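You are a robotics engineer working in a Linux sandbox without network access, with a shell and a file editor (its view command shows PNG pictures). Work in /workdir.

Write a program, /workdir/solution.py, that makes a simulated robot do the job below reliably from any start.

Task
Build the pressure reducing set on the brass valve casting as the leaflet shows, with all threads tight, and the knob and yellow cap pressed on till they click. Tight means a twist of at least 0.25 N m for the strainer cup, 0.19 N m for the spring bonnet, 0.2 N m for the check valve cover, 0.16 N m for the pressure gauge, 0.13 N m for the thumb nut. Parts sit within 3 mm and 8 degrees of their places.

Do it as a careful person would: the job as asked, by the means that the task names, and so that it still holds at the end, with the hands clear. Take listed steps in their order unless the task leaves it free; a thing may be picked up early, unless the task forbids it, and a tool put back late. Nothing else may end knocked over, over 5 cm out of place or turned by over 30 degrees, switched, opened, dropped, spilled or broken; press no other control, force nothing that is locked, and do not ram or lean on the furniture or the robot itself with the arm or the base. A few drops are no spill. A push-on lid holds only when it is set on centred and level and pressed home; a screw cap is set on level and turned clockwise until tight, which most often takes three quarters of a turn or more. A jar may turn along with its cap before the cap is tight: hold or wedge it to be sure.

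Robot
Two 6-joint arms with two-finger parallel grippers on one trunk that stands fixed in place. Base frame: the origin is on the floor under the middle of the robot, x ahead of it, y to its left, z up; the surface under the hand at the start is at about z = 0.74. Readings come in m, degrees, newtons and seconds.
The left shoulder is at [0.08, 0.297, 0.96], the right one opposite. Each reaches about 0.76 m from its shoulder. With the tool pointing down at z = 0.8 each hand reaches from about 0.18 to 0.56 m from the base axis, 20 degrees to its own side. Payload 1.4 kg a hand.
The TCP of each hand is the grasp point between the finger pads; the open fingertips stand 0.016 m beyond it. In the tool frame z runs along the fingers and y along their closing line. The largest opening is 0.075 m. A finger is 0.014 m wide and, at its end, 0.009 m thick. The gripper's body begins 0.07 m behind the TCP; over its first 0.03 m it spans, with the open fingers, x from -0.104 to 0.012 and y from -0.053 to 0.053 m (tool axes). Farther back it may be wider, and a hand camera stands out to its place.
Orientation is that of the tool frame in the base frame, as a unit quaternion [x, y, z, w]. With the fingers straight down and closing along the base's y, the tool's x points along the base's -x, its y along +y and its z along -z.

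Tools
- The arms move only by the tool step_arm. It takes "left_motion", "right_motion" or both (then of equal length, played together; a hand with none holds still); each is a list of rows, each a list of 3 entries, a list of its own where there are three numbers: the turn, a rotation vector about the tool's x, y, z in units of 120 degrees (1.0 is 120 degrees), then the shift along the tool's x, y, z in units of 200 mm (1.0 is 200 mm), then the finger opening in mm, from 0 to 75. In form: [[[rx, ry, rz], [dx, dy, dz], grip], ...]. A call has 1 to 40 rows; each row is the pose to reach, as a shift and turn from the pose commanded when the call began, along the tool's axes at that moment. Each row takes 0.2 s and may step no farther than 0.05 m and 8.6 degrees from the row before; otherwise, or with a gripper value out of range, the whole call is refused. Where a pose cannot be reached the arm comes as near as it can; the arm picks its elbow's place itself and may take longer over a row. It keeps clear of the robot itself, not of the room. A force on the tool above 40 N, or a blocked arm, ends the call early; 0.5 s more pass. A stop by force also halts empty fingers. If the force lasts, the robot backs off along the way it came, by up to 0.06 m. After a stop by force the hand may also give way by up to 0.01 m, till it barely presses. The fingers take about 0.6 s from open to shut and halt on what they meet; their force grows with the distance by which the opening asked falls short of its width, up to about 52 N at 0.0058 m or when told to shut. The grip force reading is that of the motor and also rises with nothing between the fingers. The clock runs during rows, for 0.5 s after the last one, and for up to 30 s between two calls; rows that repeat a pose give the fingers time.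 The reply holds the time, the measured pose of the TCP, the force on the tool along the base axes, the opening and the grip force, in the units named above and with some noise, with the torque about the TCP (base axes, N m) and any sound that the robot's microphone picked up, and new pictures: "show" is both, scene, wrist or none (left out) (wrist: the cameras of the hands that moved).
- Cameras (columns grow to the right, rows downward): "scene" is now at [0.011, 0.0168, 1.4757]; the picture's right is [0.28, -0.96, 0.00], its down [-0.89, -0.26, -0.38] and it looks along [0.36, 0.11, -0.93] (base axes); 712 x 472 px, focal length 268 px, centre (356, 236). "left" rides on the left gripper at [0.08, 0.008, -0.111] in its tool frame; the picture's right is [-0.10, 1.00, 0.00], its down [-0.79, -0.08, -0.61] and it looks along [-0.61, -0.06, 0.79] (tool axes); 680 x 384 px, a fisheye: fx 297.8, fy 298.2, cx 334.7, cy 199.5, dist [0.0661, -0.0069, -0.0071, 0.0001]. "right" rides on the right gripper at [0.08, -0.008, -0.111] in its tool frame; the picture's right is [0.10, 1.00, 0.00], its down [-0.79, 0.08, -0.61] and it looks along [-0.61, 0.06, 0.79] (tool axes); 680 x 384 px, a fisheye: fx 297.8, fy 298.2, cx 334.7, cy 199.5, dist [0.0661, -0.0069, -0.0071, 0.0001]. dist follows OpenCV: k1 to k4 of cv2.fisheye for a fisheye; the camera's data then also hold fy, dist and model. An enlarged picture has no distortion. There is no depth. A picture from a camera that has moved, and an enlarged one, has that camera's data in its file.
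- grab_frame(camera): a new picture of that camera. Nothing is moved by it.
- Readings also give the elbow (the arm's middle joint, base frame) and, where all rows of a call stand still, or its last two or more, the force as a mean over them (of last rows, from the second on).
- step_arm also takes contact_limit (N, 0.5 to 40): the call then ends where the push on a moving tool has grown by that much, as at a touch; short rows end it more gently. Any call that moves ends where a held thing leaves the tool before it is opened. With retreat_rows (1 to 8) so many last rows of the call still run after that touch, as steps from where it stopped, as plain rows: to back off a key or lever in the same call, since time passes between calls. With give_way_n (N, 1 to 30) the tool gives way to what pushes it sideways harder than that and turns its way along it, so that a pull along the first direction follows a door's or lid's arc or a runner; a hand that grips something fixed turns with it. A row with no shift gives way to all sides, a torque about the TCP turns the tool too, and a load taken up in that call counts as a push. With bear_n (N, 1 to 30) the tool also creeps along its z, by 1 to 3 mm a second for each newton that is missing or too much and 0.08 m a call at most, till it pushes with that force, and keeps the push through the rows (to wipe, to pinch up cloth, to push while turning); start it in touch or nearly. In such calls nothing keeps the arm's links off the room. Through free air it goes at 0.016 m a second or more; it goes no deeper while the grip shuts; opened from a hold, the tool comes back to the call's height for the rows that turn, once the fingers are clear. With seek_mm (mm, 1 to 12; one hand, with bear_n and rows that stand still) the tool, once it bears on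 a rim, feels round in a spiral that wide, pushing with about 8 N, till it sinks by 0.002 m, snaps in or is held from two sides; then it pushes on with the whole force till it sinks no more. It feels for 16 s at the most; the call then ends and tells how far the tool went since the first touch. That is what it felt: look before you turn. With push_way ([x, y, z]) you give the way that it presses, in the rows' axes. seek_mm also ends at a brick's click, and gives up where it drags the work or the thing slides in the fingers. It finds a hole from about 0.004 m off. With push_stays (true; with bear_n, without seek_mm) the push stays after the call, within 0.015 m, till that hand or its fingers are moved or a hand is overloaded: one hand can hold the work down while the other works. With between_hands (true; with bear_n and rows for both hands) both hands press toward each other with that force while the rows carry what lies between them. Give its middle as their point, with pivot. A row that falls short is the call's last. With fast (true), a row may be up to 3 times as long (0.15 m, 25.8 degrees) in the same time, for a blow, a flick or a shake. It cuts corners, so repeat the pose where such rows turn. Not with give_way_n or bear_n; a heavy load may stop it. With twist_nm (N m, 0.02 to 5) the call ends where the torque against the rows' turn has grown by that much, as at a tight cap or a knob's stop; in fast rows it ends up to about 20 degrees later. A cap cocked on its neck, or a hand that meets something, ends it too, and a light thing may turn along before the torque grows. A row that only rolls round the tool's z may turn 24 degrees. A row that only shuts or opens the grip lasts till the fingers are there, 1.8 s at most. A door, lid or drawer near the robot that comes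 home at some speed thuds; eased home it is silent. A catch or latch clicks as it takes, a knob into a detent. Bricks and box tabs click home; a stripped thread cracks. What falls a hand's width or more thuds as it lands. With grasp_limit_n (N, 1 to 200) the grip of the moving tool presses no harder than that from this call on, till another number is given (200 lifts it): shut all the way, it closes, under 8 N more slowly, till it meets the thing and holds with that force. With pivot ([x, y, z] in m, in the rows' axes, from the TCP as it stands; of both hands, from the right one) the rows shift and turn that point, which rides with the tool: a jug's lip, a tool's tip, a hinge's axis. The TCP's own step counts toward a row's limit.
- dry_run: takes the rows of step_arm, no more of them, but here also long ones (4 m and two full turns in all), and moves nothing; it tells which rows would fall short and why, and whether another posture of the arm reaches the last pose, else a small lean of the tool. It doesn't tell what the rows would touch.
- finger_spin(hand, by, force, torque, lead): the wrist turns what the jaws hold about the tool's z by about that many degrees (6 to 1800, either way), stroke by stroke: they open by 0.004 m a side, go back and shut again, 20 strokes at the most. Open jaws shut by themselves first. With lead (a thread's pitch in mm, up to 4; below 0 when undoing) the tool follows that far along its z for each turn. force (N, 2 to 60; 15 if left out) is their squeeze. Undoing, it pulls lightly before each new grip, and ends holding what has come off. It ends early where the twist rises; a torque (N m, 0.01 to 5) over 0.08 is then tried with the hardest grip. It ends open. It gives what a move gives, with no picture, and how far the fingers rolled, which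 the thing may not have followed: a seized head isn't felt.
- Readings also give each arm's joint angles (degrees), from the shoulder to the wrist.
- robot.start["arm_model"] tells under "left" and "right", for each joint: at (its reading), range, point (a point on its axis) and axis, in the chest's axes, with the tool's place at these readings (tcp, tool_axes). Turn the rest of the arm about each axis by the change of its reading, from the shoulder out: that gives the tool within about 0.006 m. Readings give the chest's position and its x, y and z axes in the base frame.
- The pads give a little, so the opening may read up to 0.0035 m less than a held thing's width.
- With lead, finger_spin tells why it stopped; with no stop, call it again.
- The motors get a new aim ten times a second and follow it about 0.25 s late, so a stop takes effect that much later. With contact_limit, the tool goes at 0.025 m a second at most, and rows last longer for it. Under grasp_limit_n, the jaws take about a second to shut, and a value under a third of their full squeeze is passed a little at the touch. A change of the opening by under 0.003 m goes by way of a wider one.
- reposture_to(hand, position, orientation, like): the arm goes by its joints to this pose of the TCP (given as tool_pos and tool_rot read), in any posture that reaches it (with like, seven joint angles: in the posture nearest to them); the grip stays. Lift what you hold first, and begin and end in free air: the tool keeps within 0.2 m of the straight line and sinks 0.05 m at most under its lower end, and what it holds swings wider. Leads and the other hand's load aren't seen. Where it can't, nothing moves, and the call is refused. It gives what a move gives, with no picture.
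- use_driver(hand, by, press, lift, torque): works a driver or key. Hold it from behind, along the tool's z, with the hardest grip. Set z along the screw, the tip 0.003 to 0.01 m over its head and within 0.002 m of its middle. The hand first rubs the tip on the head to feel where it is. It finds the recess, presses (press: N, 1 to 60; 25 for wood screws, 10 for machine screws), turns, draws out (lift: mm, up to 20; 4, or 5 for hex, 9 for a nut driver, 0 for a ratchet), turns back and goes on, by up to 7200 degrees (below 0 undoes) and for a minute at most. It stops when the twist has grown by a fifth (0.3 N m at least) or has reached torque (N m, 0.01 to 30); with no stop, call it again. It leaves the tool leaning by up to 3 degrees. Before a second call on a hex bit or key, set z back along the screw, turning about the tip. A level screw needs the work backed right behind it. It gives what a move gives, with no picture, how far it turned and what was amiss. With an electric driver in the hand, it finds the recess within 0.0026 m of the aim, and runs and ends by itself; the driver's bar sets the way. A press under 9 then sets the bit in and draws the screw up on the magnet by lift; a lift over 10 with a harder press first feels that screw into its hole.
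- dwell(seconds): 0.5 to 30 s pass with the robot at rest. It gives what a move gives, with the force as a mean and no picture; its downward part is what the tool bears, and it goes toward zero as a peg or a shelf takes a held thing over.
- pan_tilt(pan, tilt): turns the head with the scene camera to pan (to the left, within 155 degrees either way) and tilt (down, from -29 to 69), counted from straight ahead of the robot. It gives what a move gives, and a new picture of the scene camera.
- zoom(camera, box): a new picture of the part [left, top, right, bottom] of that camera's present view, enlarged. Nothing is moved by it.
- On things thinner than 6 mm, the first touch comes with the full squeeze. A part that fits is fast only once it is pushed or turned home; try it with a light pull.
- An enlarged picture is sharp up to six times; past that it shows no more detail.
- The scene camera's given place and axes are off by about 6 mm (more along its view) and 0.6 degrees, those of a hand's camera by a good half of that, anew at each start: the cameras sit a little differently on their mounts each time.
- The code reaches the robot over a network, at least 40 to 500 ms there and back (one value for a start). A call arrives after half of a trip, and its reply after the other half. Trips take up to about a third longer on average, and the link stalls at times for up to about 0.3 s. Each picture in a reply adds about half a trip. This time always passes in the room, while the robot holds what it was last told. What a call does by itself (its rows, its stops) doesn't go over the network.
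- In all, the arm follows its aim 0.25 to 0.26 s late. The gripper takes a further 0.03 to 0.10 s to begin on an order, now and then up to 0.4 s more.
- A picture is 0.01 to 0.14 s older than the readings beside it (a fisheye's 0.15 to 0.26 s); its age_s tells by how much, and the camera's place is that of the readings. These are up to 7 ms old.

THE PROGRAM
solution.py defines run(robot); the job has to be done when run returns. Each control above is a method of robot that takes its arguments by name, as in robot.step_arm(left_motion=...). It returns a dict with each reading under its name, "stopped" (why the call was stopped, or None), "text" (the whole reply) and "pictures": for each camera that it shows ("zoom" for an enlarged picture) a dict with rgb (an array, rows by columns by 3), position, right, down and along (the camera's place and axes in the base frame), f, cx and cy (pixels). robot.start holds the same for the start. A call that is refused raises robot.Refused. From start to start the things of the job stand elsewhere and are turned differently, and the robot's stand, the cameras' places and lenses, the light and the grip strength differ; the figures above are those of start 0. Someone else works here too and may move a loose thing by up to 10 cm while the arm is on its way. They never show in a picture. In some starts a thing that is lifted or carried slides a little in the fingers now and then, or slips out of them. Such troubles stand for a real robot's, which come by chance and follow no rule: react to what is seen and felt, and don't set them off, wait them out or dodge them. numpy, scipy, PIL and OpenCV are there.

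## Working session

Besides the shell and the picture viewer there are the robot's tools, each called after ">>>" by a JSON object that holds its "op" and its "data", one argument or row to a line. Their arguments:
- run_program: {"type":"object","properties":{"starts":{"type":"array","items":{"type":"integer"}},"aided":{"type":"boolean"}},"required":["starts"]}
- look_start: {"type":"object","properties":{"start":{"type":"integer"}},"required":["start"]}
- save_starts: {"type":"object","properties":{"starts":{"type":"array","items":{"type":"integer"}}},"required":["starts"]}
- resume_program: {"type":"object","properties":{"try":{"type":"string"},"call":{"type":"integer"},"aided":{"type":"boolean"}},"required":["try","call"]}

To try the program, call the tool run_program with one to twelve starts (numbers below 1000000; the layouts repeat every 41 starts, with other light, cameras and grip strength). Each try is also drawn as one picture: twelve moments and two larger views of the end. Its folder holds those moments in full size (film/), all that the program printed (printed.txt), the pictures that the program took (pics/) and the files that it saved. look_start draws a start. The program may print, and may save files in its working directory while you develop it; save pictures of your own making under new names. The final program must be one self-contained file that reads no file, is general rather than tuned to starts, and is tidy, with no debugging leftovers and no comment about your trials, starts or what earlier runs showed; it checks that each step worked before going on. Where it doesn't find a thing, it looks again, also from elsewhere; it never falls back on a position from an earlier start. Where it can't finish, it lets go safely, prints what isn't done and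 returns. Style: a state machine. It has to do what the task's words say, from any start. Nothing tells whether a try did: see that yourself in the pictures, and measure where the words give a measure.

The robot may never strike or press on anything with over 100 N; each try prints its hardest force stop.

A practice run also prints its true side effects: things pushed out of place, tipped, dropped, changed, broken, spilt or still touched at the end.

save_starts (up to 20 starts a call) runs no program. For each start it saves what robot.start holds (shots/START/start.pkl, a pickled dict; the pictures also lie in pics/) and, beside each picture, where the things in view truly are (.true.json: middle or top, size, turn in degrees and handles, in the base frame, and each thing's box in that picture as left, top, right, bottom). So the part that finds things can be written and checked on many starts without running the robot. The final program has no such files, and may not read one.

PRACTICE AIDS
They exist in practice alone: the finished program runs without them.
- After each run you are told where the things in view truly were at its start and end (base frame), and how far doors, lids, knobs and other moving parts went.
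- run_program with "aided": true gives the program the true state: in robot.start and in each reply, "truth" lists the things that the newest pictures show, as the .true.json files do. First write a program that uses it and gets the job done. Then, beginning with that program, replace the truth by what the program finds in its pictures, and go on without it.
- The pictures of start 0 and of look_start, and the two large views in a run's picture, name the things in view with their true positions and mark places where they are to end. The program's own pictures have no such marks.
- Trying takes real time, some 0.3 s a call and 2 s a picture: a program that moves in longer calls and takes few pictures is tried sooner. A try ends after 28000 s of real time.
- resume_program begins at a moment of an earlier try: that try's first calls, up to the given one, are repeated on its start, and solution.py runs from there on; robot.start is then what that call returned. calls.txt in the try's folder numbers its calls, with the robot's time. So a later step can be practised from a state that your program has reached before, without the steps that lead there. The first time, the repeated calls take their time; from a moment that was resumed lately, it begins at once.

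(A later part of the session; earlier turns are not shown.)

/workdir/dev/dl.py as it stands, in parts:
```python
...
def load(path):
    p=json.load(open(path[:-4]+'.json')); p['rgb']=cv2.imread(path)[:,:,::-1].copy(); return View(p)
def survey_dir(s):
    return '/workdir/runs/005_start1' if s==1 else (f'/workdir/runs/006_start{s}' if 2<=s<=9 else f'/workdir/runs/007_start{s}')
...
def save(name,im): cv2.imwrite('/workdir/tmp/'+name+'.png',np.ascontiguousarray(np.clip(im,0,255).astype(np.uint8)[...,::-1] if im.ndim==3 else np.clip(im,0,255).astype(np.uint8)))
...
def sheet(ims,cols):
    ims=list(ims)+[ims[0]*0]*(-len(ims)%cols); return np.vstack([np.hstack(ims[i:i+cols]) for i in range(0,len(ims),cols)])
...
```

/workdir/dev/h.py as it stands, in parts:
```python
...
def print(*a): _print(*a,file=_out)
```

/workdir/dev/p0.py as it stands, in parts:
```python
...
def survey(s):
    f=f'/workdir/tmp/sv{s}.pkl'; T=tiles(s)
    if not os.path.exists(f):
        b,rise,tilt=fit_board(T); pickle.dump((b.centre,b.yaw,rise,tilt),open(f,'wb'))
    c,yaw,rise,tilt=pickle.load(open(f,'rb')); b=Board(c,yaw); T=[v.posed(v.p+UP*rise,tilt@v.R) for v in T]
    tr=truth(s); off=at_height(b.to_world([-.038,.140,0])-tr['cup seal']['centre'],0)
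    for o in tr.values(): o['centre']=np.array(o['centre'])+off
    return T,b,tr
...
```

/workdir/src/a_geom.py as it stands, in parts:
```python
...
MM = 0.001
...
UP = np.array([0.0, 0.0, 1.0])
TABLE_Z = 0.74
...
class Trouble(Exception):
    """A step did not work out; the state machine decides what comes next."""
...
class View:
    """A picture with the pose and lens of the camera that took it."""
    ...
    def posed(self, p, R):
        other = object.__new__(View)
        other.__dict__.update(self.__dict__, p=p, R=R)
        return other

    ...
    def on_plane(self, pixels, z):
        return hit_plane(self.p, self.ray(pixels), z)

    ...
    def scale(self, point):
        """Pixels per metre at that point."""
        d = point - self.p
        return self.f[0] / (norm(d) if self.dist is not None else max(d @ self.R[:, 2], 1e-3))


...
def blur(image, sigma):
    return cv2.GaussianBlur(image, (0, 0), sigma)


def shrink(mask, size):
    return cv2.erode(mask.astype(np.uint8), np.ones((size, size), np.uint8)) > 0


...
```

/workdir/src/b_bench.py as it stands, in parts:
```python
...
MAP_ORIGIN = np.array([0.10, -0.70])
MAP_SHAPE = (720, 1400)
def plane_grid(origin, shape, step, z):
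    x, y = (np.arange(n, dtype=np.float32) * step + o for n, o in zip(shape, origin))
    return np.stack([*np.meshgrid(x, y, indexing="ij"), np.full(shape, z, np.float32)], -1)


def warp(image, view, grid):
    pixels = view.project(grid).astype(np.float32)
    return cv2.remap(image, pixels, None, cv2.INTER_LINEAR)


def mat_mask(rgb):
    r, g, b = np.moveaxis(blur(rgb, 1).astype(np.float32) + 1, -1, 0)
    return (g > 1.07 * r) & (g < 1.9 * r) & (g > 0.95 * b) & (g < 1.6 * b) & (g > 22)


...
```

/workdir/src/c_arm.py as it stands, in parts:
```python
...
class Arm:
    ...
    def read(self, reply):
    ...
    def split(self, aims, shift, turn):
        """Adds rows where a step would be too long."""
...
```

```bash
cd /workdir && cat dev/h.py dev/x_asm.py dev/x_r.py dev/p0.py dev/dl.py dev/fake.py build.py; ls runs | tr '\n' ' '
```

```text
# ---- dev harness
import pickle, time, sys, io, os, json, traceback
np.set_printoptions(precision=2,suppress=True,linewidth=220)
class Counted:
    def __init__(self,robot,n=0): self.__dict__.update(r=robot,n=n,start=robot.start,Refused=robot.Refused,last=robot.start,t=robot.start.get('t',0),truth={},f=open('CALLS.pkl','wb'),rig=None)
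    def __getattr__(self,k):
        f=getattr(self.r,k)
        def g(**kw):
            rep=f(**kw); self.n+=1; self.last=rep; self.t=rep.get('t',self.t)
            for o in rep.get('truth') or []: self.truth[o['name']]=o
            pickle.dump((self.n,k,kw,{a:b for a,b in rep.items() if a!='pictures'},{h:a.aim for h,a in self.rig.arms.items()} if self.rig else None),self.f); self.f.flush()
            return rep
        return g
class _P(pickle.Pickler):
    def persistent_id(self,o):
        if isinstance(o,(int,float,str,tuple,list,dict,np.ndarray)): return None
        if isinstance(o,Counted): return 'robot'
        if isinstance(o,type) and globals().get(o.__name__) is o: return 'class:'+o.__name__
        if 'KINDS' in globals():
            for k,v in KINDS.items():
                if o is v: return 'kind:'+k
                if o is v.shape: return 'shape:'+k
            if o is CASTING: return 'class:CASTING'
class _U(pickle.Unpickler):
    def persistent_load(self,k): return self.robot if k=='robot' else (KINDS[k[5:]] if k.startswith('kind:') else SHAPES[k[6:]] if k.startswith('shape:') else globals()[k[6:]])
    def find_class(self,m,n):
        return globals()[n] if n in globals() and isinstance(globals()[n],type) else super().find_class(m,n)
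def stash(robot,obj,tag=''):
    with open(f'st_{robot.n}.pkl','wb') as f: _P(f).dump(obj)
    print(f'[stash {robot.n} t={robot.t:.0f} {tag}]')
def unstash(robot,folder,n):
    with open(f'/workdir/runs/{folder}/st_{n}.pkl','rb') as f:
        u=_U(f); u.robot=robot; robot.n=n; return u.load()
def keep(name,v):
    cv2.imwrite(name+'.png',v.rgb[:,:,::-1])
    json.dump(dict(position=v.p.tolist(),right=v.R[:,0].tolist(),down=v.R[:,1].tolist(),along=v.R[:,2].tolist(),f=v.f[0],fy=v.f[1],cx=v.centre[0],cy=v.centre[1],**({} if v.dist is None else dict(dist=v.dist.tolist(),model='fisheye'))),open(name+'.json','w'))
START=int(os.getcwd().split('start')[-1]) if 'start' in os.getcwd() else int(os.environ.get('START',1))
_out=open('OUT.txt','w',buffering=1); _print=print
def print(*a): _print(*a,file=_out)
LOG=[]
def log(tag,v,so,arm):
    tag=f'{len(LOG):02d}_'+tag.replace(' ','_'); keep(tag,v); LOG.append((tag,so.p,so.R,*arm.pose,arm.width)); pickle.dump(LOG,open('LOG.pkl','wb'))
def setup(robot):
    if 'fake' in os.getcwd():
        rig,T,off,tiles=unstash(robot,'012_start1',38)
        for a in rig.arms.values(): a.aim=None; a.reply=robot.start
    else:
        rig=Rig(robot); robot.rig=rig; tiles=rig.survey(); T=dict(robot.truth)
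        for h in SIDE: rig.calibrate(h); Handling(rig,None); rig.arms[h].play_path([rig.arms[h].solve(HOME[h],tool_turn(0))],fast=True)
        off=at_height(rig.board.to_world([-.038,.140,0])-T['cup seal']['centre'],0)
    sc=Scene(rig); sc.off=off; print('off',off*1000)
    sc.loose={n:Solid(SHAPES[n],at_height(np.array(o['centre'])+off,o['foot_top_z'][0])) for n,o in T.items() if n in SHAPES}
    sc.loose['stop lever']=Solid(SHAPES['stop lever'],sc.loose['stop lever'].p-[0,.024,0],rot_z(90*DEG))
    sc.loose['pressure gauge']=Solid(SHAPES['pressure gauge'],np.array([.353,-.078,.74])+off); sc.loose['thumb nut']=Solid(SHAPES['thumb nut'],np.array([.561,-.086,.74])+off)
    c=Solid(CASTING,at_height(np.array(T['valve casting']['centre'])+off,.74),rot_z(86*DEG))
    sc.casting,share=refine(c,tiles,[.003,.003,1e-4],[0,0,.02],[3,2,1,.6])
    return Handling(rig,sc)
class Moved(Exception): pass
_look_at=Scene.look_at
def look_at(self,arm,kind):
    f=_look_at(self,arm,kind)
    if self.seen[2]<0.2:
        self.rig.robot.grab_frame(camera='scene'); o=self.rig.robot.truth[kind.name]; print('MOVED',kind.name,o['centre'],o['foot_top_z'],o['tilt'])
        self.loose[kind.name]=Solid(kind.shape,at_height(np.array(o['centre'])+self.off,o['foot_top_z'][0])); raise Moved
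    return f
Scene.look_at=look_at
def pick(H,kind,g,force):
    was=H.scene.loose[kind.name]; H.pick(kind,g,force)
    if H.arm.width<5: print('SLIPPED'); H.held=None; H.scene.loose[kind.name]=was; raise Moved
    v,so,share,ok,moved=H.scene.seen; log(f'pick {kind.name}',v,so,H.arm)
    print(f'pick {g.arm.hand} {kind.name} c {g.cost:.1f} mat {ok:d} sh {share:.2f} miss',H.miss,f'w {g.width:.1f} {H.width:.1f} {H.arm.width:.1f}')
def look_held(H):
    was=H.held; v,share=H.look_at_held(); log('held '+H.kind.name,v,H.carried(),H.arm)
    print(f'  held',H.held.p*1000,'axis',H.held.axis[:2]/DEG,f'sh {share:.2f}')
def show(H):
    """side and under views of the held part from the left camera"""
    L,A=H.rig.arms['left'],H.arm; X=np.array([0.33,-0.10,0.96]); k=H.kind
    for j,(R,el) in enumerate(((tool_turn(-10*DEG),0),(rot([55*DEG,0,0])@tool_turn(-10*DEG),0))):
        try:
            H.travel(A,X-R@H.held.middle,R)
            if j==0:
                d=heading(-90*DEG); RL=tool_turn(-90*DEG,-52.5*DEG); H.travel(L,X-0.33*d-RL@L.mount_p,RL,grip=75); H.rig.hand_view('left')
            so=H.carried(); log(f'side{j} {k.name}',H.rig.hand_zoom('left',so.middle,0.01),so,A)
        except Trouble as e: print('show',e)
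    H.retire('left')
def get(H,name,force=50,look=True):
    kind=KINDS[name]
    for _ in range(6):
        try:
            g=H.final_grasp(kind)
            if g: pick(H,kind,g,force); break
            g,q=H.plan_transfer(kind); pick(H,kind,g,25); H.put_down(q)
        except Moved: pass
    look_held(H)
    if look: show(H)

KEYS={'stopped','text','t','truth','pictures','chest position','chest axes','head pan, tilt'}|{h+'_'+k for h in SIDE for k in ('tool_pos','tool_rot','contact_force','torque','grip_width','grasp_force','joint angles','elbow')}
def snd(r): return [(k[-12:],v) for k,v in r.items() if k not in KEYS and v and not k.startswith(('stopped','left_mean','right joints'))] or ''
def trace(tag,F,r=None):
    arm=F.arm; p,R=arm.pose; d=(p+R@F.offset-F.site.at(0))*1000
    print(f'  {tag}',d.round(1),'F',arm.force,f'Tz {arm.torque[2]} w {arm.width:.1f} roll {arm.q[5]/DEG:.0f}',(r['stopped'] or '')[28:60] if r else '',snd(r) if r else '')
def true_of(F,robot,pic=False):
    kind=F.kind; v=F.rig.hand_zoom('right',F.site.at(kind.seat+kind.height/2),0.045)
    if pic: log('done '+kind.name,v,F.scene.casting,F.arm)
    T={o['name']:o for o in robot.last['truth']}; t=T.get(kind.name); c=robot.truth.get('valve casting')
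    if not t: return str(list(T))
    return f"TRUE {(np.array(t['centre'])-c['centre']-kind.port*heading((c['yaw']+.3)*DEG))[:2]*1000} z {(np.array(t['foot_top_z'])-.74)*1000} tilt {t['tilt']} yaw {t['yaw']} rel {(t['yaw']-c['yaw'])%360} c {c['centre'][:2]} {c['yaw']}"
def screw(F,robot,target):
    k=F.kind; turn=0; total=0; arm=F.arm
    for i in range(40):
        z=max(k.start-PITCH*total/2/np.pi,k.seat)
        if turn-F.on<25*DEG: F.regrip(turn,z); turn=F.turned()
        left=1030*DEG-total; slow=left<15*DEG; end=F.on if slow else max(F.on,turn-left)
        r=F.stroke(turn,end,z,step=2*DEG if slow else 7.5*DEG,twist_nm=0.17 if slow else .24,**(dict(bear_n=4) if total<90*DEG else {})); now=F.turned(); total+=turn-now
        trace(f'turn {(turn-now)/DEG:.0f} tot {total/DEG:.0f}',F,r); turn=now
        if r['stopped'] or total>1600*DEG: break
    print('      ',true_of(F,robot))
    if turn-F.on<25*DEG: F.regrip(turn,z); turn=F.turned()
    r=arm.stay(6,bear_n=22); trace('press',F,r); L=[]; t0=F.turned()
    for i in range(26):
        r=arm.twist(1.5*DEG,bear_n=22); L.append(f"{(t0-F.turned())/DEG:.1f}:{arm.torque[2]:.2f}{r.get('heard','')}")
        if arm.torque[2]>target or r.get('heard'): break
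        if i%8==7: L.append('\n   '+true_of(F,robot)+'\n   ')
    print('   ',*L); trace('tight',F,r); print('      ',true_of(F,robot))
def fit(H,robot,n,look=False,target=0):
    k=KINDS[n]; get(H,n,200,look); F=Fitting(H); print(f'  yaw {F.yaw/DEG:.0f} span {F.on/DEG:.0f} {F.back/DEG:.0f} top {F.site.top*1000:.0f}')
    F.bring()
    for attempt in range(3):
        old=F.site.at(0); v,share=F.look(); log('port '+n,v,H.scene.casting,F.arm); print('  port',(F.site.at(0)-old)*1000,f'{share:.2f} held',H.held.p*1000,H.held.axis[:2]/DEG)
        if F.enter(): break
        if k.fix=='screw': print('      ',true_of(F,robot))
        if k.fix=='screw' and F.foot()<k.mouth-.0025: break
        F.arm.move(*F.pose(F.site.top+.016),step=.008)
    if k.fix=='screw': print('      ',true_of(F,robot)); screw(F,robot,target)
    if k.fix=='click':
        for f in (9,15,22,28):
            if F.clicked: break
            r=F.arm.stay(6,bear_n=f); F.note(r); trace(f'bear {f}',F,r)
    F.let_go(); H.scene.fitted[n]=Solid(k.shape,[k.port,0,k.seat],rot_z(np.pi)); print('  ',true_of(F,robot,True),f't={robot.t:.0f} n={robot.n}')
    o=robot.truth['valve casting']
    if abs(wrap(o['yaw']*DEG-azimuth(H.scene.casting.R[:,0])))>2*DEG: H.scene.casting=Solid(CASTING,at_height(np.array(o['centre'])+H.scene.off,.74),rot_z(o['yaw']*DEG))
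def side(F,tag):
    X=F.site.at(.062); log(tag,F.rig.hand_zoom('left',X,0.01),F.scene.casting,F.arm)
def nut(H,robot,mode):
    k=KINDS['thumb nut']; get(H,k.name,200,False); F=Fitting(H); arm=F.arm; L=H.rig.arms['left']
    F.bring(); F.look(); X=F.site.at(.062)
    RL=tool_turn(-70*DEG,-40*DEG); C=X-0.33*heading(-70*DEG); C[2]=0.93
    H.travel(L,C-RL@L.mount_p,RL,grip=75); H.rig.hand_view('left'); side(F,'above')
    F.enter(); side(F,'entered'); turn=total=0; z=k.start
    if mode==3: arm.relax(); F.regrip(0,z); turn=F.turned(); side(F,'regripped')
    if mode==2:
        for i in range(4):
            r=robot.finger_spin(hand='right',by=500,lead=1.5,torque=.15,force=25); arm.read(r); arm.aim=None; arm.grip=arm.width; print(r['text'][:300].replace('\n',' ')); side(F,f'spin{i}')
    else:
        for i in range(11):
            z=max(k.start-PITCH*total/2/np.pi,k.seat)
            if turn-F.on<25*DEG: F.regrip(turn,z); turn=F.turned()
            r=F.stroke(turn,F.on,z,step=7.5*DEG,twist_nm=0.17,**(dict(bear_n=[5,4,0,9][mode]) if mode!=1 or i==0 else {})); now=F.turned(); total+=turn-now
            trace(f'turn {(turn-now)/DEG:.0f} tot {total/DEG:.0f}',F,r); turn=now; side(F,f't{total/DEG:.0f}')
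            if r['stopped'] and total>900*DEG: break
        if turn-F.on<25*DEG: F.regrip(turn,z); turn=F.turned()
        r=arm.stay(6,bear_n=12); LL=[]; t0=F.turned()
        for i in range(20):
            r=arm.twist(1.5*DEG,bear_n=12); LL.append(f"{(t0-F.turned())/DEG:.1f}:{arm.torque[2]:.2f}{r.get('heard','')}")
            if arm.torque[2]>.45 or r.get('heard'): break
        print(*LL)
    F.let_go(); side(F,'end'); print(true_of(F,robot,True)[:0],robot.truth['stop lever'])
def run(robot):
    robot=Counted(robot); H=setup(robot)
    try: fit(H,robot,'stop lever'); nut(H,robot,START//41)
    except Exception as e: print('TROUBLE',traceback.format_exc()[-900:])
exec(open('/workdir/dev/dl.py').read())
def survey(s):
    f=f'/workdir/tmp/sv{s}.pkl'; T=tiles(s)
    if not os.path.exists(f):
        b,rise,tilt=fit_board(T); pickle.dump((b.centre,b.yaw,rise,tilt),open(f,'wb'))
    c,yaw,rise,tilt=pickle.load(open(f,'rb')); b=Board(c,yaw); T=[v.posed(v.p+UP*rise,tilt@v.R) for v in T]
    tr=truth(s); off=at_height(b.to_world([-.038,.140,0])-tr['cup seal']['centre'],0)
    for o in tr.values(): o['centre']=np.array(o['centre'])+off
    return T,b,tr
if __name__=='__main__':
    ims=[]
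    names=[n for n in KINDS if n not in('pressure gauge','thumb nut')]
    for s in (0,3,4,5,7,8,9,10,13,14,15,19):
        T,b,tr=survey(s)
        for n in names:
            X=tr.get(n,tr['cup seal'])['centre']; ims.append(crop(best_tile(T,X),X,.04 if KINDS[n].height>.035 or 'lever' in n else .028,130,None,str(s)))
    save('m',sheet(ims,len(names)))
"""dev loader: executes the src modules into one namespace"""
import glob, json, pickle, os, sys, time
os.environ.setdefault('OMP_NUM_THREADS','1'); os.environ.setdefault('OPENBLAS_NUM_THREADS','1')
for _f in sorted(glob.glob('/workdir/src/[a-y]_*.py')):
    exec(compile(open(_f).read(),_f,'exec'))
np.set_printoptions(precision=2,suppress=True,linewidth=200)
def load(path):
    p=json.load(open(path[:-4]+'.json')); p['rgb']=cv2.imread(path)[:,:,::-1].copy(); return View(p)
def survey_dir(s):
    return '/workdir/runs/005_start1' if s==1 else (f'/workdir/runs/006_start{s}' if 2<=s<=9 else f'/workdir/runs/007_start{s}')
def tiles(s): return [load(f) for f in sorted(glob.glob(survey_dir(s)+'/pics/*zoom.png'))[:12]]
def truth(s): return {o['name']:o for o in json.load(open(f'/workdir/shots/{s}/pics/000_scene.true.json'))['things']}
def save(name,im): cv2.imwrite('/workdir/tmp/'+name+'.png',np.ascontiguousarray(np.clip(im,0,255).astype(np.uint8)[...,::-1] if im.ndim==3 else np.clip(im,0,255).astype(np.uint8)))
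def crop(view,centre,half,size=300,pts=None,label=None):
    c=view.project(np.array(centre)); k=size/(2*half*view.scale(np.array(centre)))
    M=np.array([[k,0,size/2-k*c[0]],[0,k,size/2-k*c[1]]]); im=cv2.warpAffine(view.rgb,M,(size,size),flags=cv2.INTER_CUBIC)
    if pts is not None:
        for u in np.clip((view.project(pts)-c)*k+size/2,-99,9999): cv2.circle(im,(int(u[0]*16),int(u[1]*16)),10,(255,0,255),-1,cv2.LINE_AA,4)
    if label: cv2.putText(im,label,(2,12),0,0.4,(255,255,0),1)
    return im
def sheet(ims,cols):
    ims=list(ims)+[ims[0]*0]*(-len(ims)%cols); return np.vstack([np.hstack(ims[i:i+cols]) for i in range(0,len(ims),cols)])
def best_tile(T,X): return max(T,key=lambda v:np.min(np.minimum(v.project(np.array(X)),v.size-v.project(np.array(X)))))
def plot(series,w=330,h=250,title=''):
    im=np.full((h,w,3),255,np.uint8); A=np.concatenate([np.c_[x,y] for x,y in series]); lo,hi=A.min(0),A.max(0); hi=hi+1e-9
    f=lambda x,y:np.c_[30+(np.asarray(x)-lo[0])/(hi[0]-lo[0])*(w-40),h-20-(np.asarray(y)-lo[1])/(hi[1]-lo[1])*(h-40)].astype(np.int32)
    cv2.polylines(im,[f([lo[0],hi[0]],[0,0]),f([0,0],[lo[1],hi[1]])],False,(200,200,200))
    for k,(x,y) in enumerate(series):
        c=[(200,0,0),(0,0,220),(0,150,0),(200,0,200),(0,150,150),(0,0,0)][k%6]; cv2.polylines(im,[f(x,y)],False,c,1,cv2.LINE_AA)
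        for u in f(x,y): cv2.circle(im,tuple(map(int,u)),2,c,-1)
    for t,u in ((f'{hi[1]:.2f} {title}',(2,12)),(f'{lo[1]:.2f}',(2,h-22)),(f'{lo[0]:.2f}',(25,h-5)),(f'{hi[0]:.2f}',(w-45,h-5))): cv2.putText(im,t,u,0,0.4,(0,0,0),1)
    return im
"""smoke test of solution.py with a perfect, blind fake robot: fake.py FOLDER CALL"""
import sys,os,json,traceback
os.makedirs('/workdir/tmp/fake',exist_ok=True); os.chdir('/workdir/tmp/fake')
exec(compile(open('/workdir/solution.py').read(),'/workdir/solution.py','exec'))
from scipy.spatial.transform import Rotation as RR
class Fake:
    Refused=ValueError; start={}; t=0; calls=0
    def bind(self,rig):
        self.rig=rig; self.P={h:forward(h,a.q)[:2] for h,a in rig.arms.items()}; self.w={h:a.width for h,a in rig.arms.items()}
    def rep(self,**k):
        r=dict(stopped=None,text='',truth=[],t=self.t,pictures={},**k); self.calls+=1
        for h,(p,R) in self.P.items(): r.update({h+'_tool_pos':p,h+'_tool_rot':RR.from_matrix(R).as_quat(),h+'_contact_force':[0,0,0],h+'_torque':[0,0,0],h+'_grip_width':self.w[h]*MM,h+'_grasp_force':0,h+'_joint angles':[0]*7})
        return r
    def dry_run(self,**k): return {'text':'every row is in reach'}
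    def step_arm(self,**k):
        for h in SIDE:
            rows=k.get(h+'_motion')
            if rows:
                assert len(rows)<=40; json.dumps(rows); a=self.rig.arms[h]; p,R,_=forward(h,a.q if a.aim is None else a.aim); t,s,g=rows[-1]; self.t+=.5+.2*len(rows)
                self.P[h]=(p+R@np.array(s)*.2,R@rot(np.array(t)*120*DEG)); self.w[h]=g if g else 20
        json.dumps(k); return self.rep()
    def finger_spin(self,**k): return self.rep()
    def reposture_to(self,hand,position,orientation,like): json.dumps([position,orientation,like]); self.t+=.9; self.P[hand]=(np.array(position),from_quaternion(orientation)); return self.rep()
    def dwell(self,**k): return self.rep()
    def pic(self,h,key):
        r=self.rep(); self.t+=.3
        if h=='scene': v=self.rig.overview; c,C=v.p,v.R
        else: a=self.rig.arms[h]; p,R=self.P[h]; c,C=p+R@a.mount_p,R@a.mount_R
        r['pictures'][key]=dict(rgb=np.full((384,680,3),90,np.uint8),position=c,right=C[:,0],down=C[:,1],along=C[:,2],f=500,cx=340,cy=192); return r
    def grab_frame(self,camera): return self.pic(camera,camera)
    def zoom(self,camera,box): json.dumps(box); return self.pic(camera,'zoom')
Scene.look_at=globals().get('_look_at',Scene.look_at)
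F=Fake(); F.start={h+'_joint angles':[0]*7 for h in SIDE}; _u=unstash
def unstash(robot,folder,n):
    o=_u(robot,folder,n); x=o[0] if isinstance(o,tuple) else o; F.bind(x if isinstance(x,Rig) else x.rig); return o
t0=time.time(); run(F); print('calls',F.calls,'sim',F.t,'cpu',time.time()-t0)
"""build.py [dev files...]: src/* (+ dev additions) -> solution.py"""
import glob,sys
parts=sorted(glob.glob('/workdir/src/[a-z]_*.py'))+sys.argv[1:]
open('/workdir/solution.py','w').write(''.join(open(f).read() for f in parts))
compile(open('/workdir/solution.py').read(),'solution.py','exec')
002_start1 003_start1 004_start0 004_start13 005_start1 006_start2 006_start3 006_start4 006_start5 006_start6 006_start7 006_start8 006_start9 007_start0 007_start10 007_start11 007_start12 007_start13 007_start14 007_start15 007_start16 007_start17 007_start18 007_start19 008_start1 009_start1 009_start2 010_start1 010_start2 011_start1 011_start3 012_start1 013_start1 013_start4 014_start1 015_start1 016_start1 017_start1 018_start1 018_start3 019_start1 020_start1 021_start1 022_start1 022_start124 022_start42 022_start83 023_start1 023_start124 023_start165 023_start42 023_start83 024_start1 024_start124 024_start42 024_start83 
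```

```bash
cd /workdir && rm -f tmp/m.png && cat > dev/p1.py <<'E'
exec(open('/workdir/dev/p0.py').read().split("if __name__")[0])
s=int(sys.argv[1]); T,b,tr=survey(s)
print(T[0].size,[round(v.scale(v.on_plane(v.size/2,.74))/1000,2) for v in T],T[0].p)
for n,o in tr.items(): print(n,{k:v for k,v in o.items() if k not in('name',)})
save('m',sheet([cv2.resize(T[i].rgb,None,fx=.55,fy=.55,interpolation=cv2.INTER_AREA) for i in (8,9,10,11,4,5,6,7,0,1,2,3)],4))
E
python3 dev/p1.py 9
```

```text
[712 472] [np.float64(2.31), np.float64(2.32), np.float64(2.32), np.float64(2.32), np.float64(2.08), np.float64(2.08), np.float64(2.08), np.float64(2.08), np.float64(1.87), np.float64(1.88), np.float64(1.88), np.float64(1.88)] [0.02 0.   1.48]
valve casting {'centre': array([ 0.41, -0.25,  0.77]), 'size': [0.325, 0.072, 0.066], 'yaw': 89.0, 'tilt': 0, 'foot_top_z': [0.74, 0.806], 'box': [386, 227, 521, 260]}
strainer mesh {'centre': array([0.55, 0.27, 0.79]), 'size': [0.023, 0.023, 0.06], 'yaw': -90.0, 'tilt': 0, 'foot_top_z': [0.764, 0.824]}
cup seal {'centre': array([0.41, 0.27, 0.77]), 'size': [0.042, 0.042, 0.004], 'yaw': -90.0, 'tilt': 0, 'foot_top_z': [0.764, 0.768]}
reducer cartridge {'centre': array([0.36, 0.07, 0.77]), 'size': [0.022, 0.022, 0.033], 'yaw': 140.0, 'tilt': 0, 'foot_top_z': [0.754, 0.787], 'box': [318, 259, 328, 271]}
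diaphragm {'centre': array([0.41, 0.2 , 0.77]), 'size': [0.035, 0.035, 0.014], 'yaw': -90.0, 'tilt': 0, 'foot_top_z': [0.764, 0.778], 'box': [266, 239, 281, 252]}
slip ring {'centre': array([0.6 , 0.28, 0.74]), 'size': [0.035, 0.035, 0.011], 'yaw': -111.0, 'tilt': 0, 'foot_top_z': [0.74, 0.751]}
coil spring {'centre': array([0.3 , 0.2 , 0.76]), 'size': [0.026, 0.026, 0.04], 'yaw': -149.0, 'tilt': 0, 'foot_top_z': [0.74, 0.78], 'box': [260, 282, 275, 298]}
spring plate {'centre': array([0.46, 0.02, 0.76]), 'size': [0.027, 0.027, 0.019], 'yaw': -146.0, 'tilt': 0, 'foot_top_z': [0.754, 0.773], 'box': [339, 223, 350, 233]}
check valve {'centre': array([ 0.3 , -0.14,  0.76]), 'size': [0.02, 0.02, 0.036], 'yaw': 3.0, 'tilt': 0, 'foot_top_z': [0.74, 0.776], 'box': [408, 284, 418, 296]}
fibre washer {'centre': array([0.41, 0.06, 0.77]), 'size': [0.032, 0.032, 0.004], 'yaw': -90.0, 'tilt': 0, 'foot_top_z': [0.764, 0.768], 'box': [324, 238, 337, 251]}
stop lever {'centre': array([0.35, 0.17, 0.77]), 'size': [0.065, 0.017, 0.012], 'yaw': -90.0, 'tilt': 0, 'foot_top_z': [0.76, 0.772], 'box': [268, 265, 296, 273]}
strainer cup {'centre': array([0.51, 0.34, 0.77]), 'size': [0.043, 0.043, 0.061], 'yaw': -123.0, 'tilt': 0, 'foot_top_z': [0.74, 0.801], 'box': [209, 200, 226, 225]}
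spring bonnet {'centre': array([0.38, 0.34, 0.78]), 'size': [0.05, 0.05, 0.073], 'yaw': -76.0, 'tilt': 0, 'foot_top_z': [0.74, 0.813], 'box': [198, 244, 227, 272]}
setting knob {'centre': array([ 0.49, -0.06,  0.76]), 'size': [0.033, 0.033, 0.018], 'yaw': 155.0, 'tilt': 35, 'foot_top_z': [0.736, 0.777], 'box': [367, 213, 376, 227]}
check valve cover {'centre': array([ 0.32, -0.11,  0.76]), 'size': [0.032, 0.032, 0.027], 'yaw': -62.0, 'tilt': 102, 'foot_top_z': [0.731, 0.779], 'box': [394, 273, 409, 289]}
test point cap {'centre': array([ 0.34, -0.14,  0.75]), 'size': [0.016, 0.016, 0.017], 'yaw': 14.0, 'tilt': 0, 'foot_top_z': [0.74, 0.757], 'box': [407, 270, 414, 279]}
```

View /workdir/tmp/m.png

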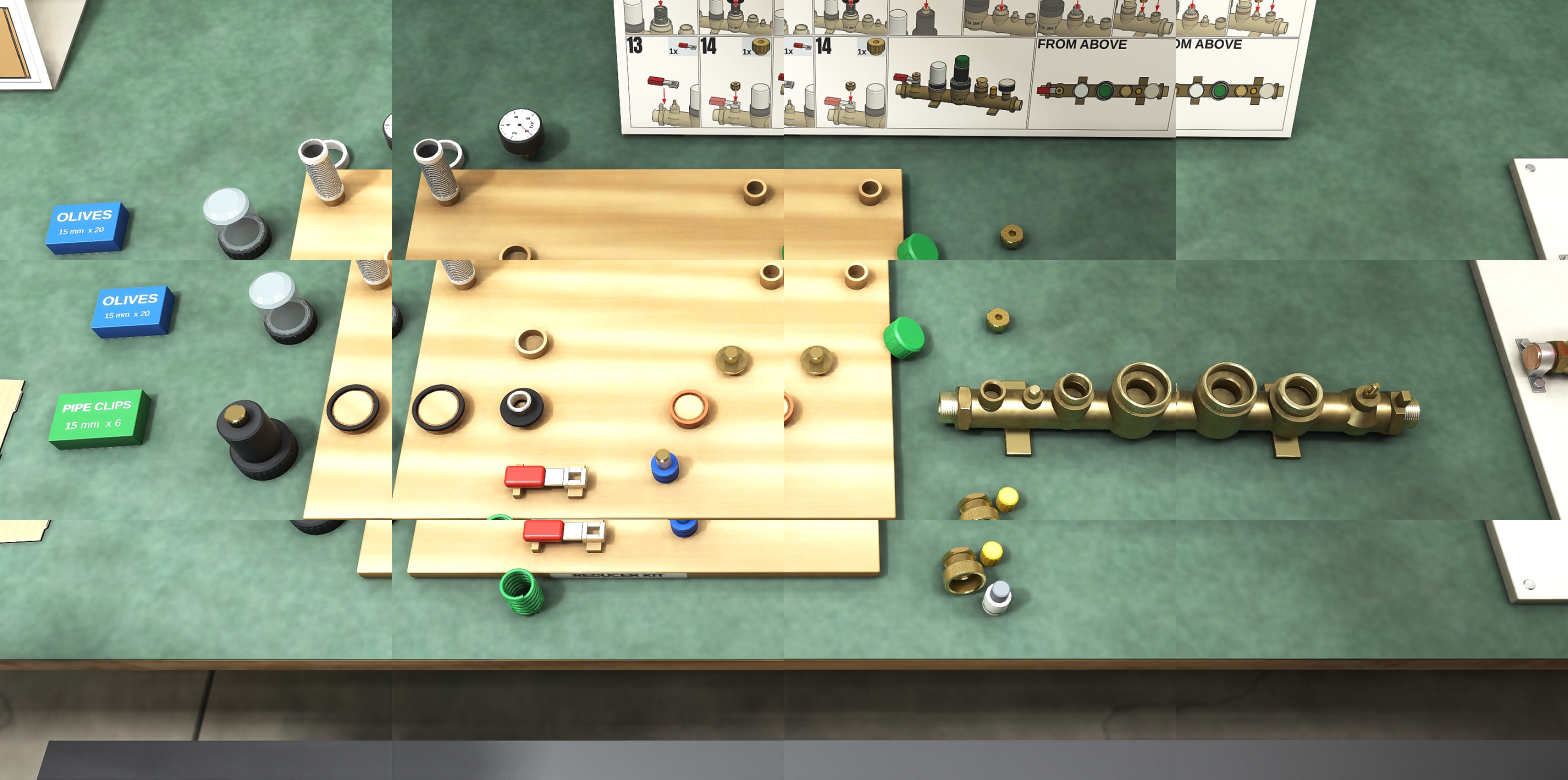

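```bash
cd /workdir && ls runs/006_start9/pics | tr '\n' ' ' | head -c 900; echo; ls runs/005_start1/pics | tr '\n' ' ' | head -c 600; echo; cat runs/006_start9/calls.txt | head -20; cat runs/006_start9/pics/$(ls runs/006_start9/pics | grep zoom.json | head -1); ls runs/023_start1 | tr '\n' ' '; ls runs/023_start1/pics | wc -l
```

```text
000_left.json 000_left.png 000_right.json 000_right.png 000_scene.json 000_scene.png 003_scene.json 003_scene.png 004_zoom.json 004_zoom.png 005_zoom.json 005_zoom.png 006_zoom.json 006_zoom.png 007_zoom.json 007_zoom.png 008_zoom.json 008_zoom.png 009_zoom.json 009_zoom.png 010_zoom.json 010_zoom.png 011_zoom.json 011_zoom.png 012_zoom.json 012_zoom.png 013_zoom.json 013_zoom.png 014_zoom.json 014_zoom.png 015_zoom.json 015_zoom.png 017_right.json 017_right.png 019_zoom.json 019_zoom.png 020_right.json 020_right.png 021_right.json 021_right.png 023_right.json 023_right.png 024_right.json 024_right.png 025_right.json 025_right.png 029_left.json 029_left.png 030_zoom.json 030_zoom.png 031_left.json 031_left.png 033_left.json 033_left.png 034_left.json 034_left.png 036_left.json 036_left.png 037_left.json 037_left.png 
000_left.json 000_left.png 000_right.json 000_right.png 000_scene.json 000_scene.png 003_scene.json 003_scene.png 004_zoom.json 004_zoom.png 005_zoom.json 005_zoom.png 006_zoom.json 006_zoom.png 007_zoom.json 007_zoom.png 008_zoom.json 008_zoom.png 009_zoom.json 009_zoom.png 010_zoom.json 010_zoom.png 011_zoom.json 011_zoom.png 012_zoom.json 012_zoom.png 013_zoom.json 013_zoom.png 014_zoom.json 014_zoom.png 015_zoom.json 015_zoom.png 067_right.json 067_right.png 070_right.json 070_right.png 074_right.json 074_right.png 078_right.json 078_right.png 081_right.json 081_right.png 085_right.json 08
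1 2.1 s reposture_to
2 4.1 s reposture_to
3 5.3 s pan_tilt
4 5.5 s zoom
5 5.8 s zoom
6 6.0 s zoom
7 6.2 s zoom
8 6.5 s zoom
9 6.7 s zoom
10 6.9 s zoom
11 7.2 s zoom
12 7.4 s zoom
13 7.6 s zoom
14 7.9 s zoom
15 8.1 s zoom
16 9.7 s reposture_to
17 10.8 s step_arm
18 11.0 s zoom
19 14.0 s step_arm
20 18.3 s step_arm
{"position": [0.021, 0.0, 1.4821], "right": [0.0001, -1.0, 0.0], "down": [-0.8833, -0.0001, -0.4689], "along": [0.4689, 0.0001, -0.8833], "f": 1780.0, "cx": 1311.3, "cy": -89.6, "age_s": 0.036}00_pick_strainer_cup.json 00_pick_strainer_cup.png 01_pick_strainer_cup.json 01_pick_strainer_cup.png 02_held_strainer_cup.json 02_held_strainer_cup.png 03_port_strainer_cup.json 03_port_strainer_cup.png 04_done_strainer_cup.json 04_done_strainer_cup.png CALLS.pkl LOG.pkl OUT.txt calls.txt film film.png pics printed.txt solution.py 100
```

```bash
cd /workdir && rm -f tmp/m.png && cat > src/i_find.py <<'E'


# ---------------------------------------------------------------- telling things by colour and outline

def plan_view(wide, tiles, low, high, z):
    """Pictures from one camera joined into a view straight down, with a pixel to the mm at height z.

    Its colours are given in units of the mat's colour; they are zero where nothing is seen.
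    """
    grid = plane_grid(low, np.rint((high - low)[:2] / MM).astype(int), MM, z)
    base = warp(wide.rgb.astype(np.float32) + 6, wide, grid)
    base[~shrink(base.min(-1) > 5.9, 3)] = 0
    total, weight = base.copy(), np.ones(grid.shape[:2], np.float32)
    for tile in tiles:
        feather = np.pad(np.ones(tile.rgb.shape[:2], np.uint8)[3:-3, 3:-3], 3)
        inside = warp(np.minimum(cv2.distanceTransform(feather, cv2.DIST_L1, 3), 40) ** 2, tile, grid)
        part = inside > 0
        image = warp(blur(tile.rgb.astype(np.float32) + 6, 0.7), tile, grid)[part]
        sound = (np.maximum(image, base[part]).max(-1) < 245) & (base[part].min(-1) > 30)
        if sound.sum() > 500:
            gain = np.median((base[part] / image)[sound][::5], 0)
            trust = inside[part] * np.minimum(gain.mean(), 1.5) ** 4
            total[part] += image * gain * trust[:, None]
            weight[part] += trust
    mat = mat_mask(wide.rgb) & (np.abs(wide.on_plane(pixel_grid(wide), TABLE_Z) - MAT_MIDDLE) < MAT_REACH).all(-1)
    if mat.sum() < 300:
        raise Trouble("the bench mat is not in view")
    rgb = total / weight[..., None] / (np.median(wide.rgb[mat], 0).astype(np.float32) + 6)
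    cy, cx = (wide.p - low)[:2] / MM
    return View(dict(rgb=rgb, position=wide.p, right=[0, 1, 0], down=[1, 0, 0], along=-UP,
                     f=(wide.p[2] - z) / MM, cx=cx, cy=cy))


def pixel_grid(view):
    return np.stack(np.meshgrid(*map(np.arange, view.size)), -1)


MAT_MIDDLE, MAT_REACH = np.array([0.43, 0, TABLE_Z]), np.array([0.23, 0.5, 1])
E
cat > dev/p2.py <<'E'
exec(open('/workdir/dev/p0.py').read().split("if __name__")[0])
LOW=np.array([*MAP_ORIGIN,0]); HIGH=LOW+np.array([*MAP_SHAPE,0])*MM
def plan(s):
    T,b,tr=survey(s); f=f'/workdir/tmp/pl{s}.pkl'
    if not os.path.exists(f):
        c,yaw,rise,tilt=pickle.load(open(f'/workdir/tmp/sv{s}.pkl','rb')); w=load(sorted(glob.glob(survey_dir(s)+'/pics/*scene.png'))[1]); w=w.posed(w.p+UP*rise,tilt@w.R)
        pickle.dump(plan_view(w,T,LOW,HIGH,TABLE_Z).__dict__,open(f,'wb'))
    v=object.__new__(View); v.__dict__=pickle.load(open(f,'rb')); return v,T,b,tr
def rgb8(v): return np.clip(v.rgb*[70,105,85],0,255).astype(np.uint8)
if __name__=='__main__':
    ims=[]
    for s in map(int,sys.argv[1:]):
        t=time.time(); v=plan(s)[0]; print(time.time()-t); ims.append(cv2.resize(rgb8(v)[::-1,::-1],None,fx=.65,fy=.65,interpolation=cv2.INTER_AREA))
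    save('m',sheet(ims,2))
E
python3 dev/p2.py 0 2 5 8 13 19
```

```text
5.007307291030884
6.40869927406311
5.496779441833496
4.674925804138184
4.852013349533081
5.868432521820068
```

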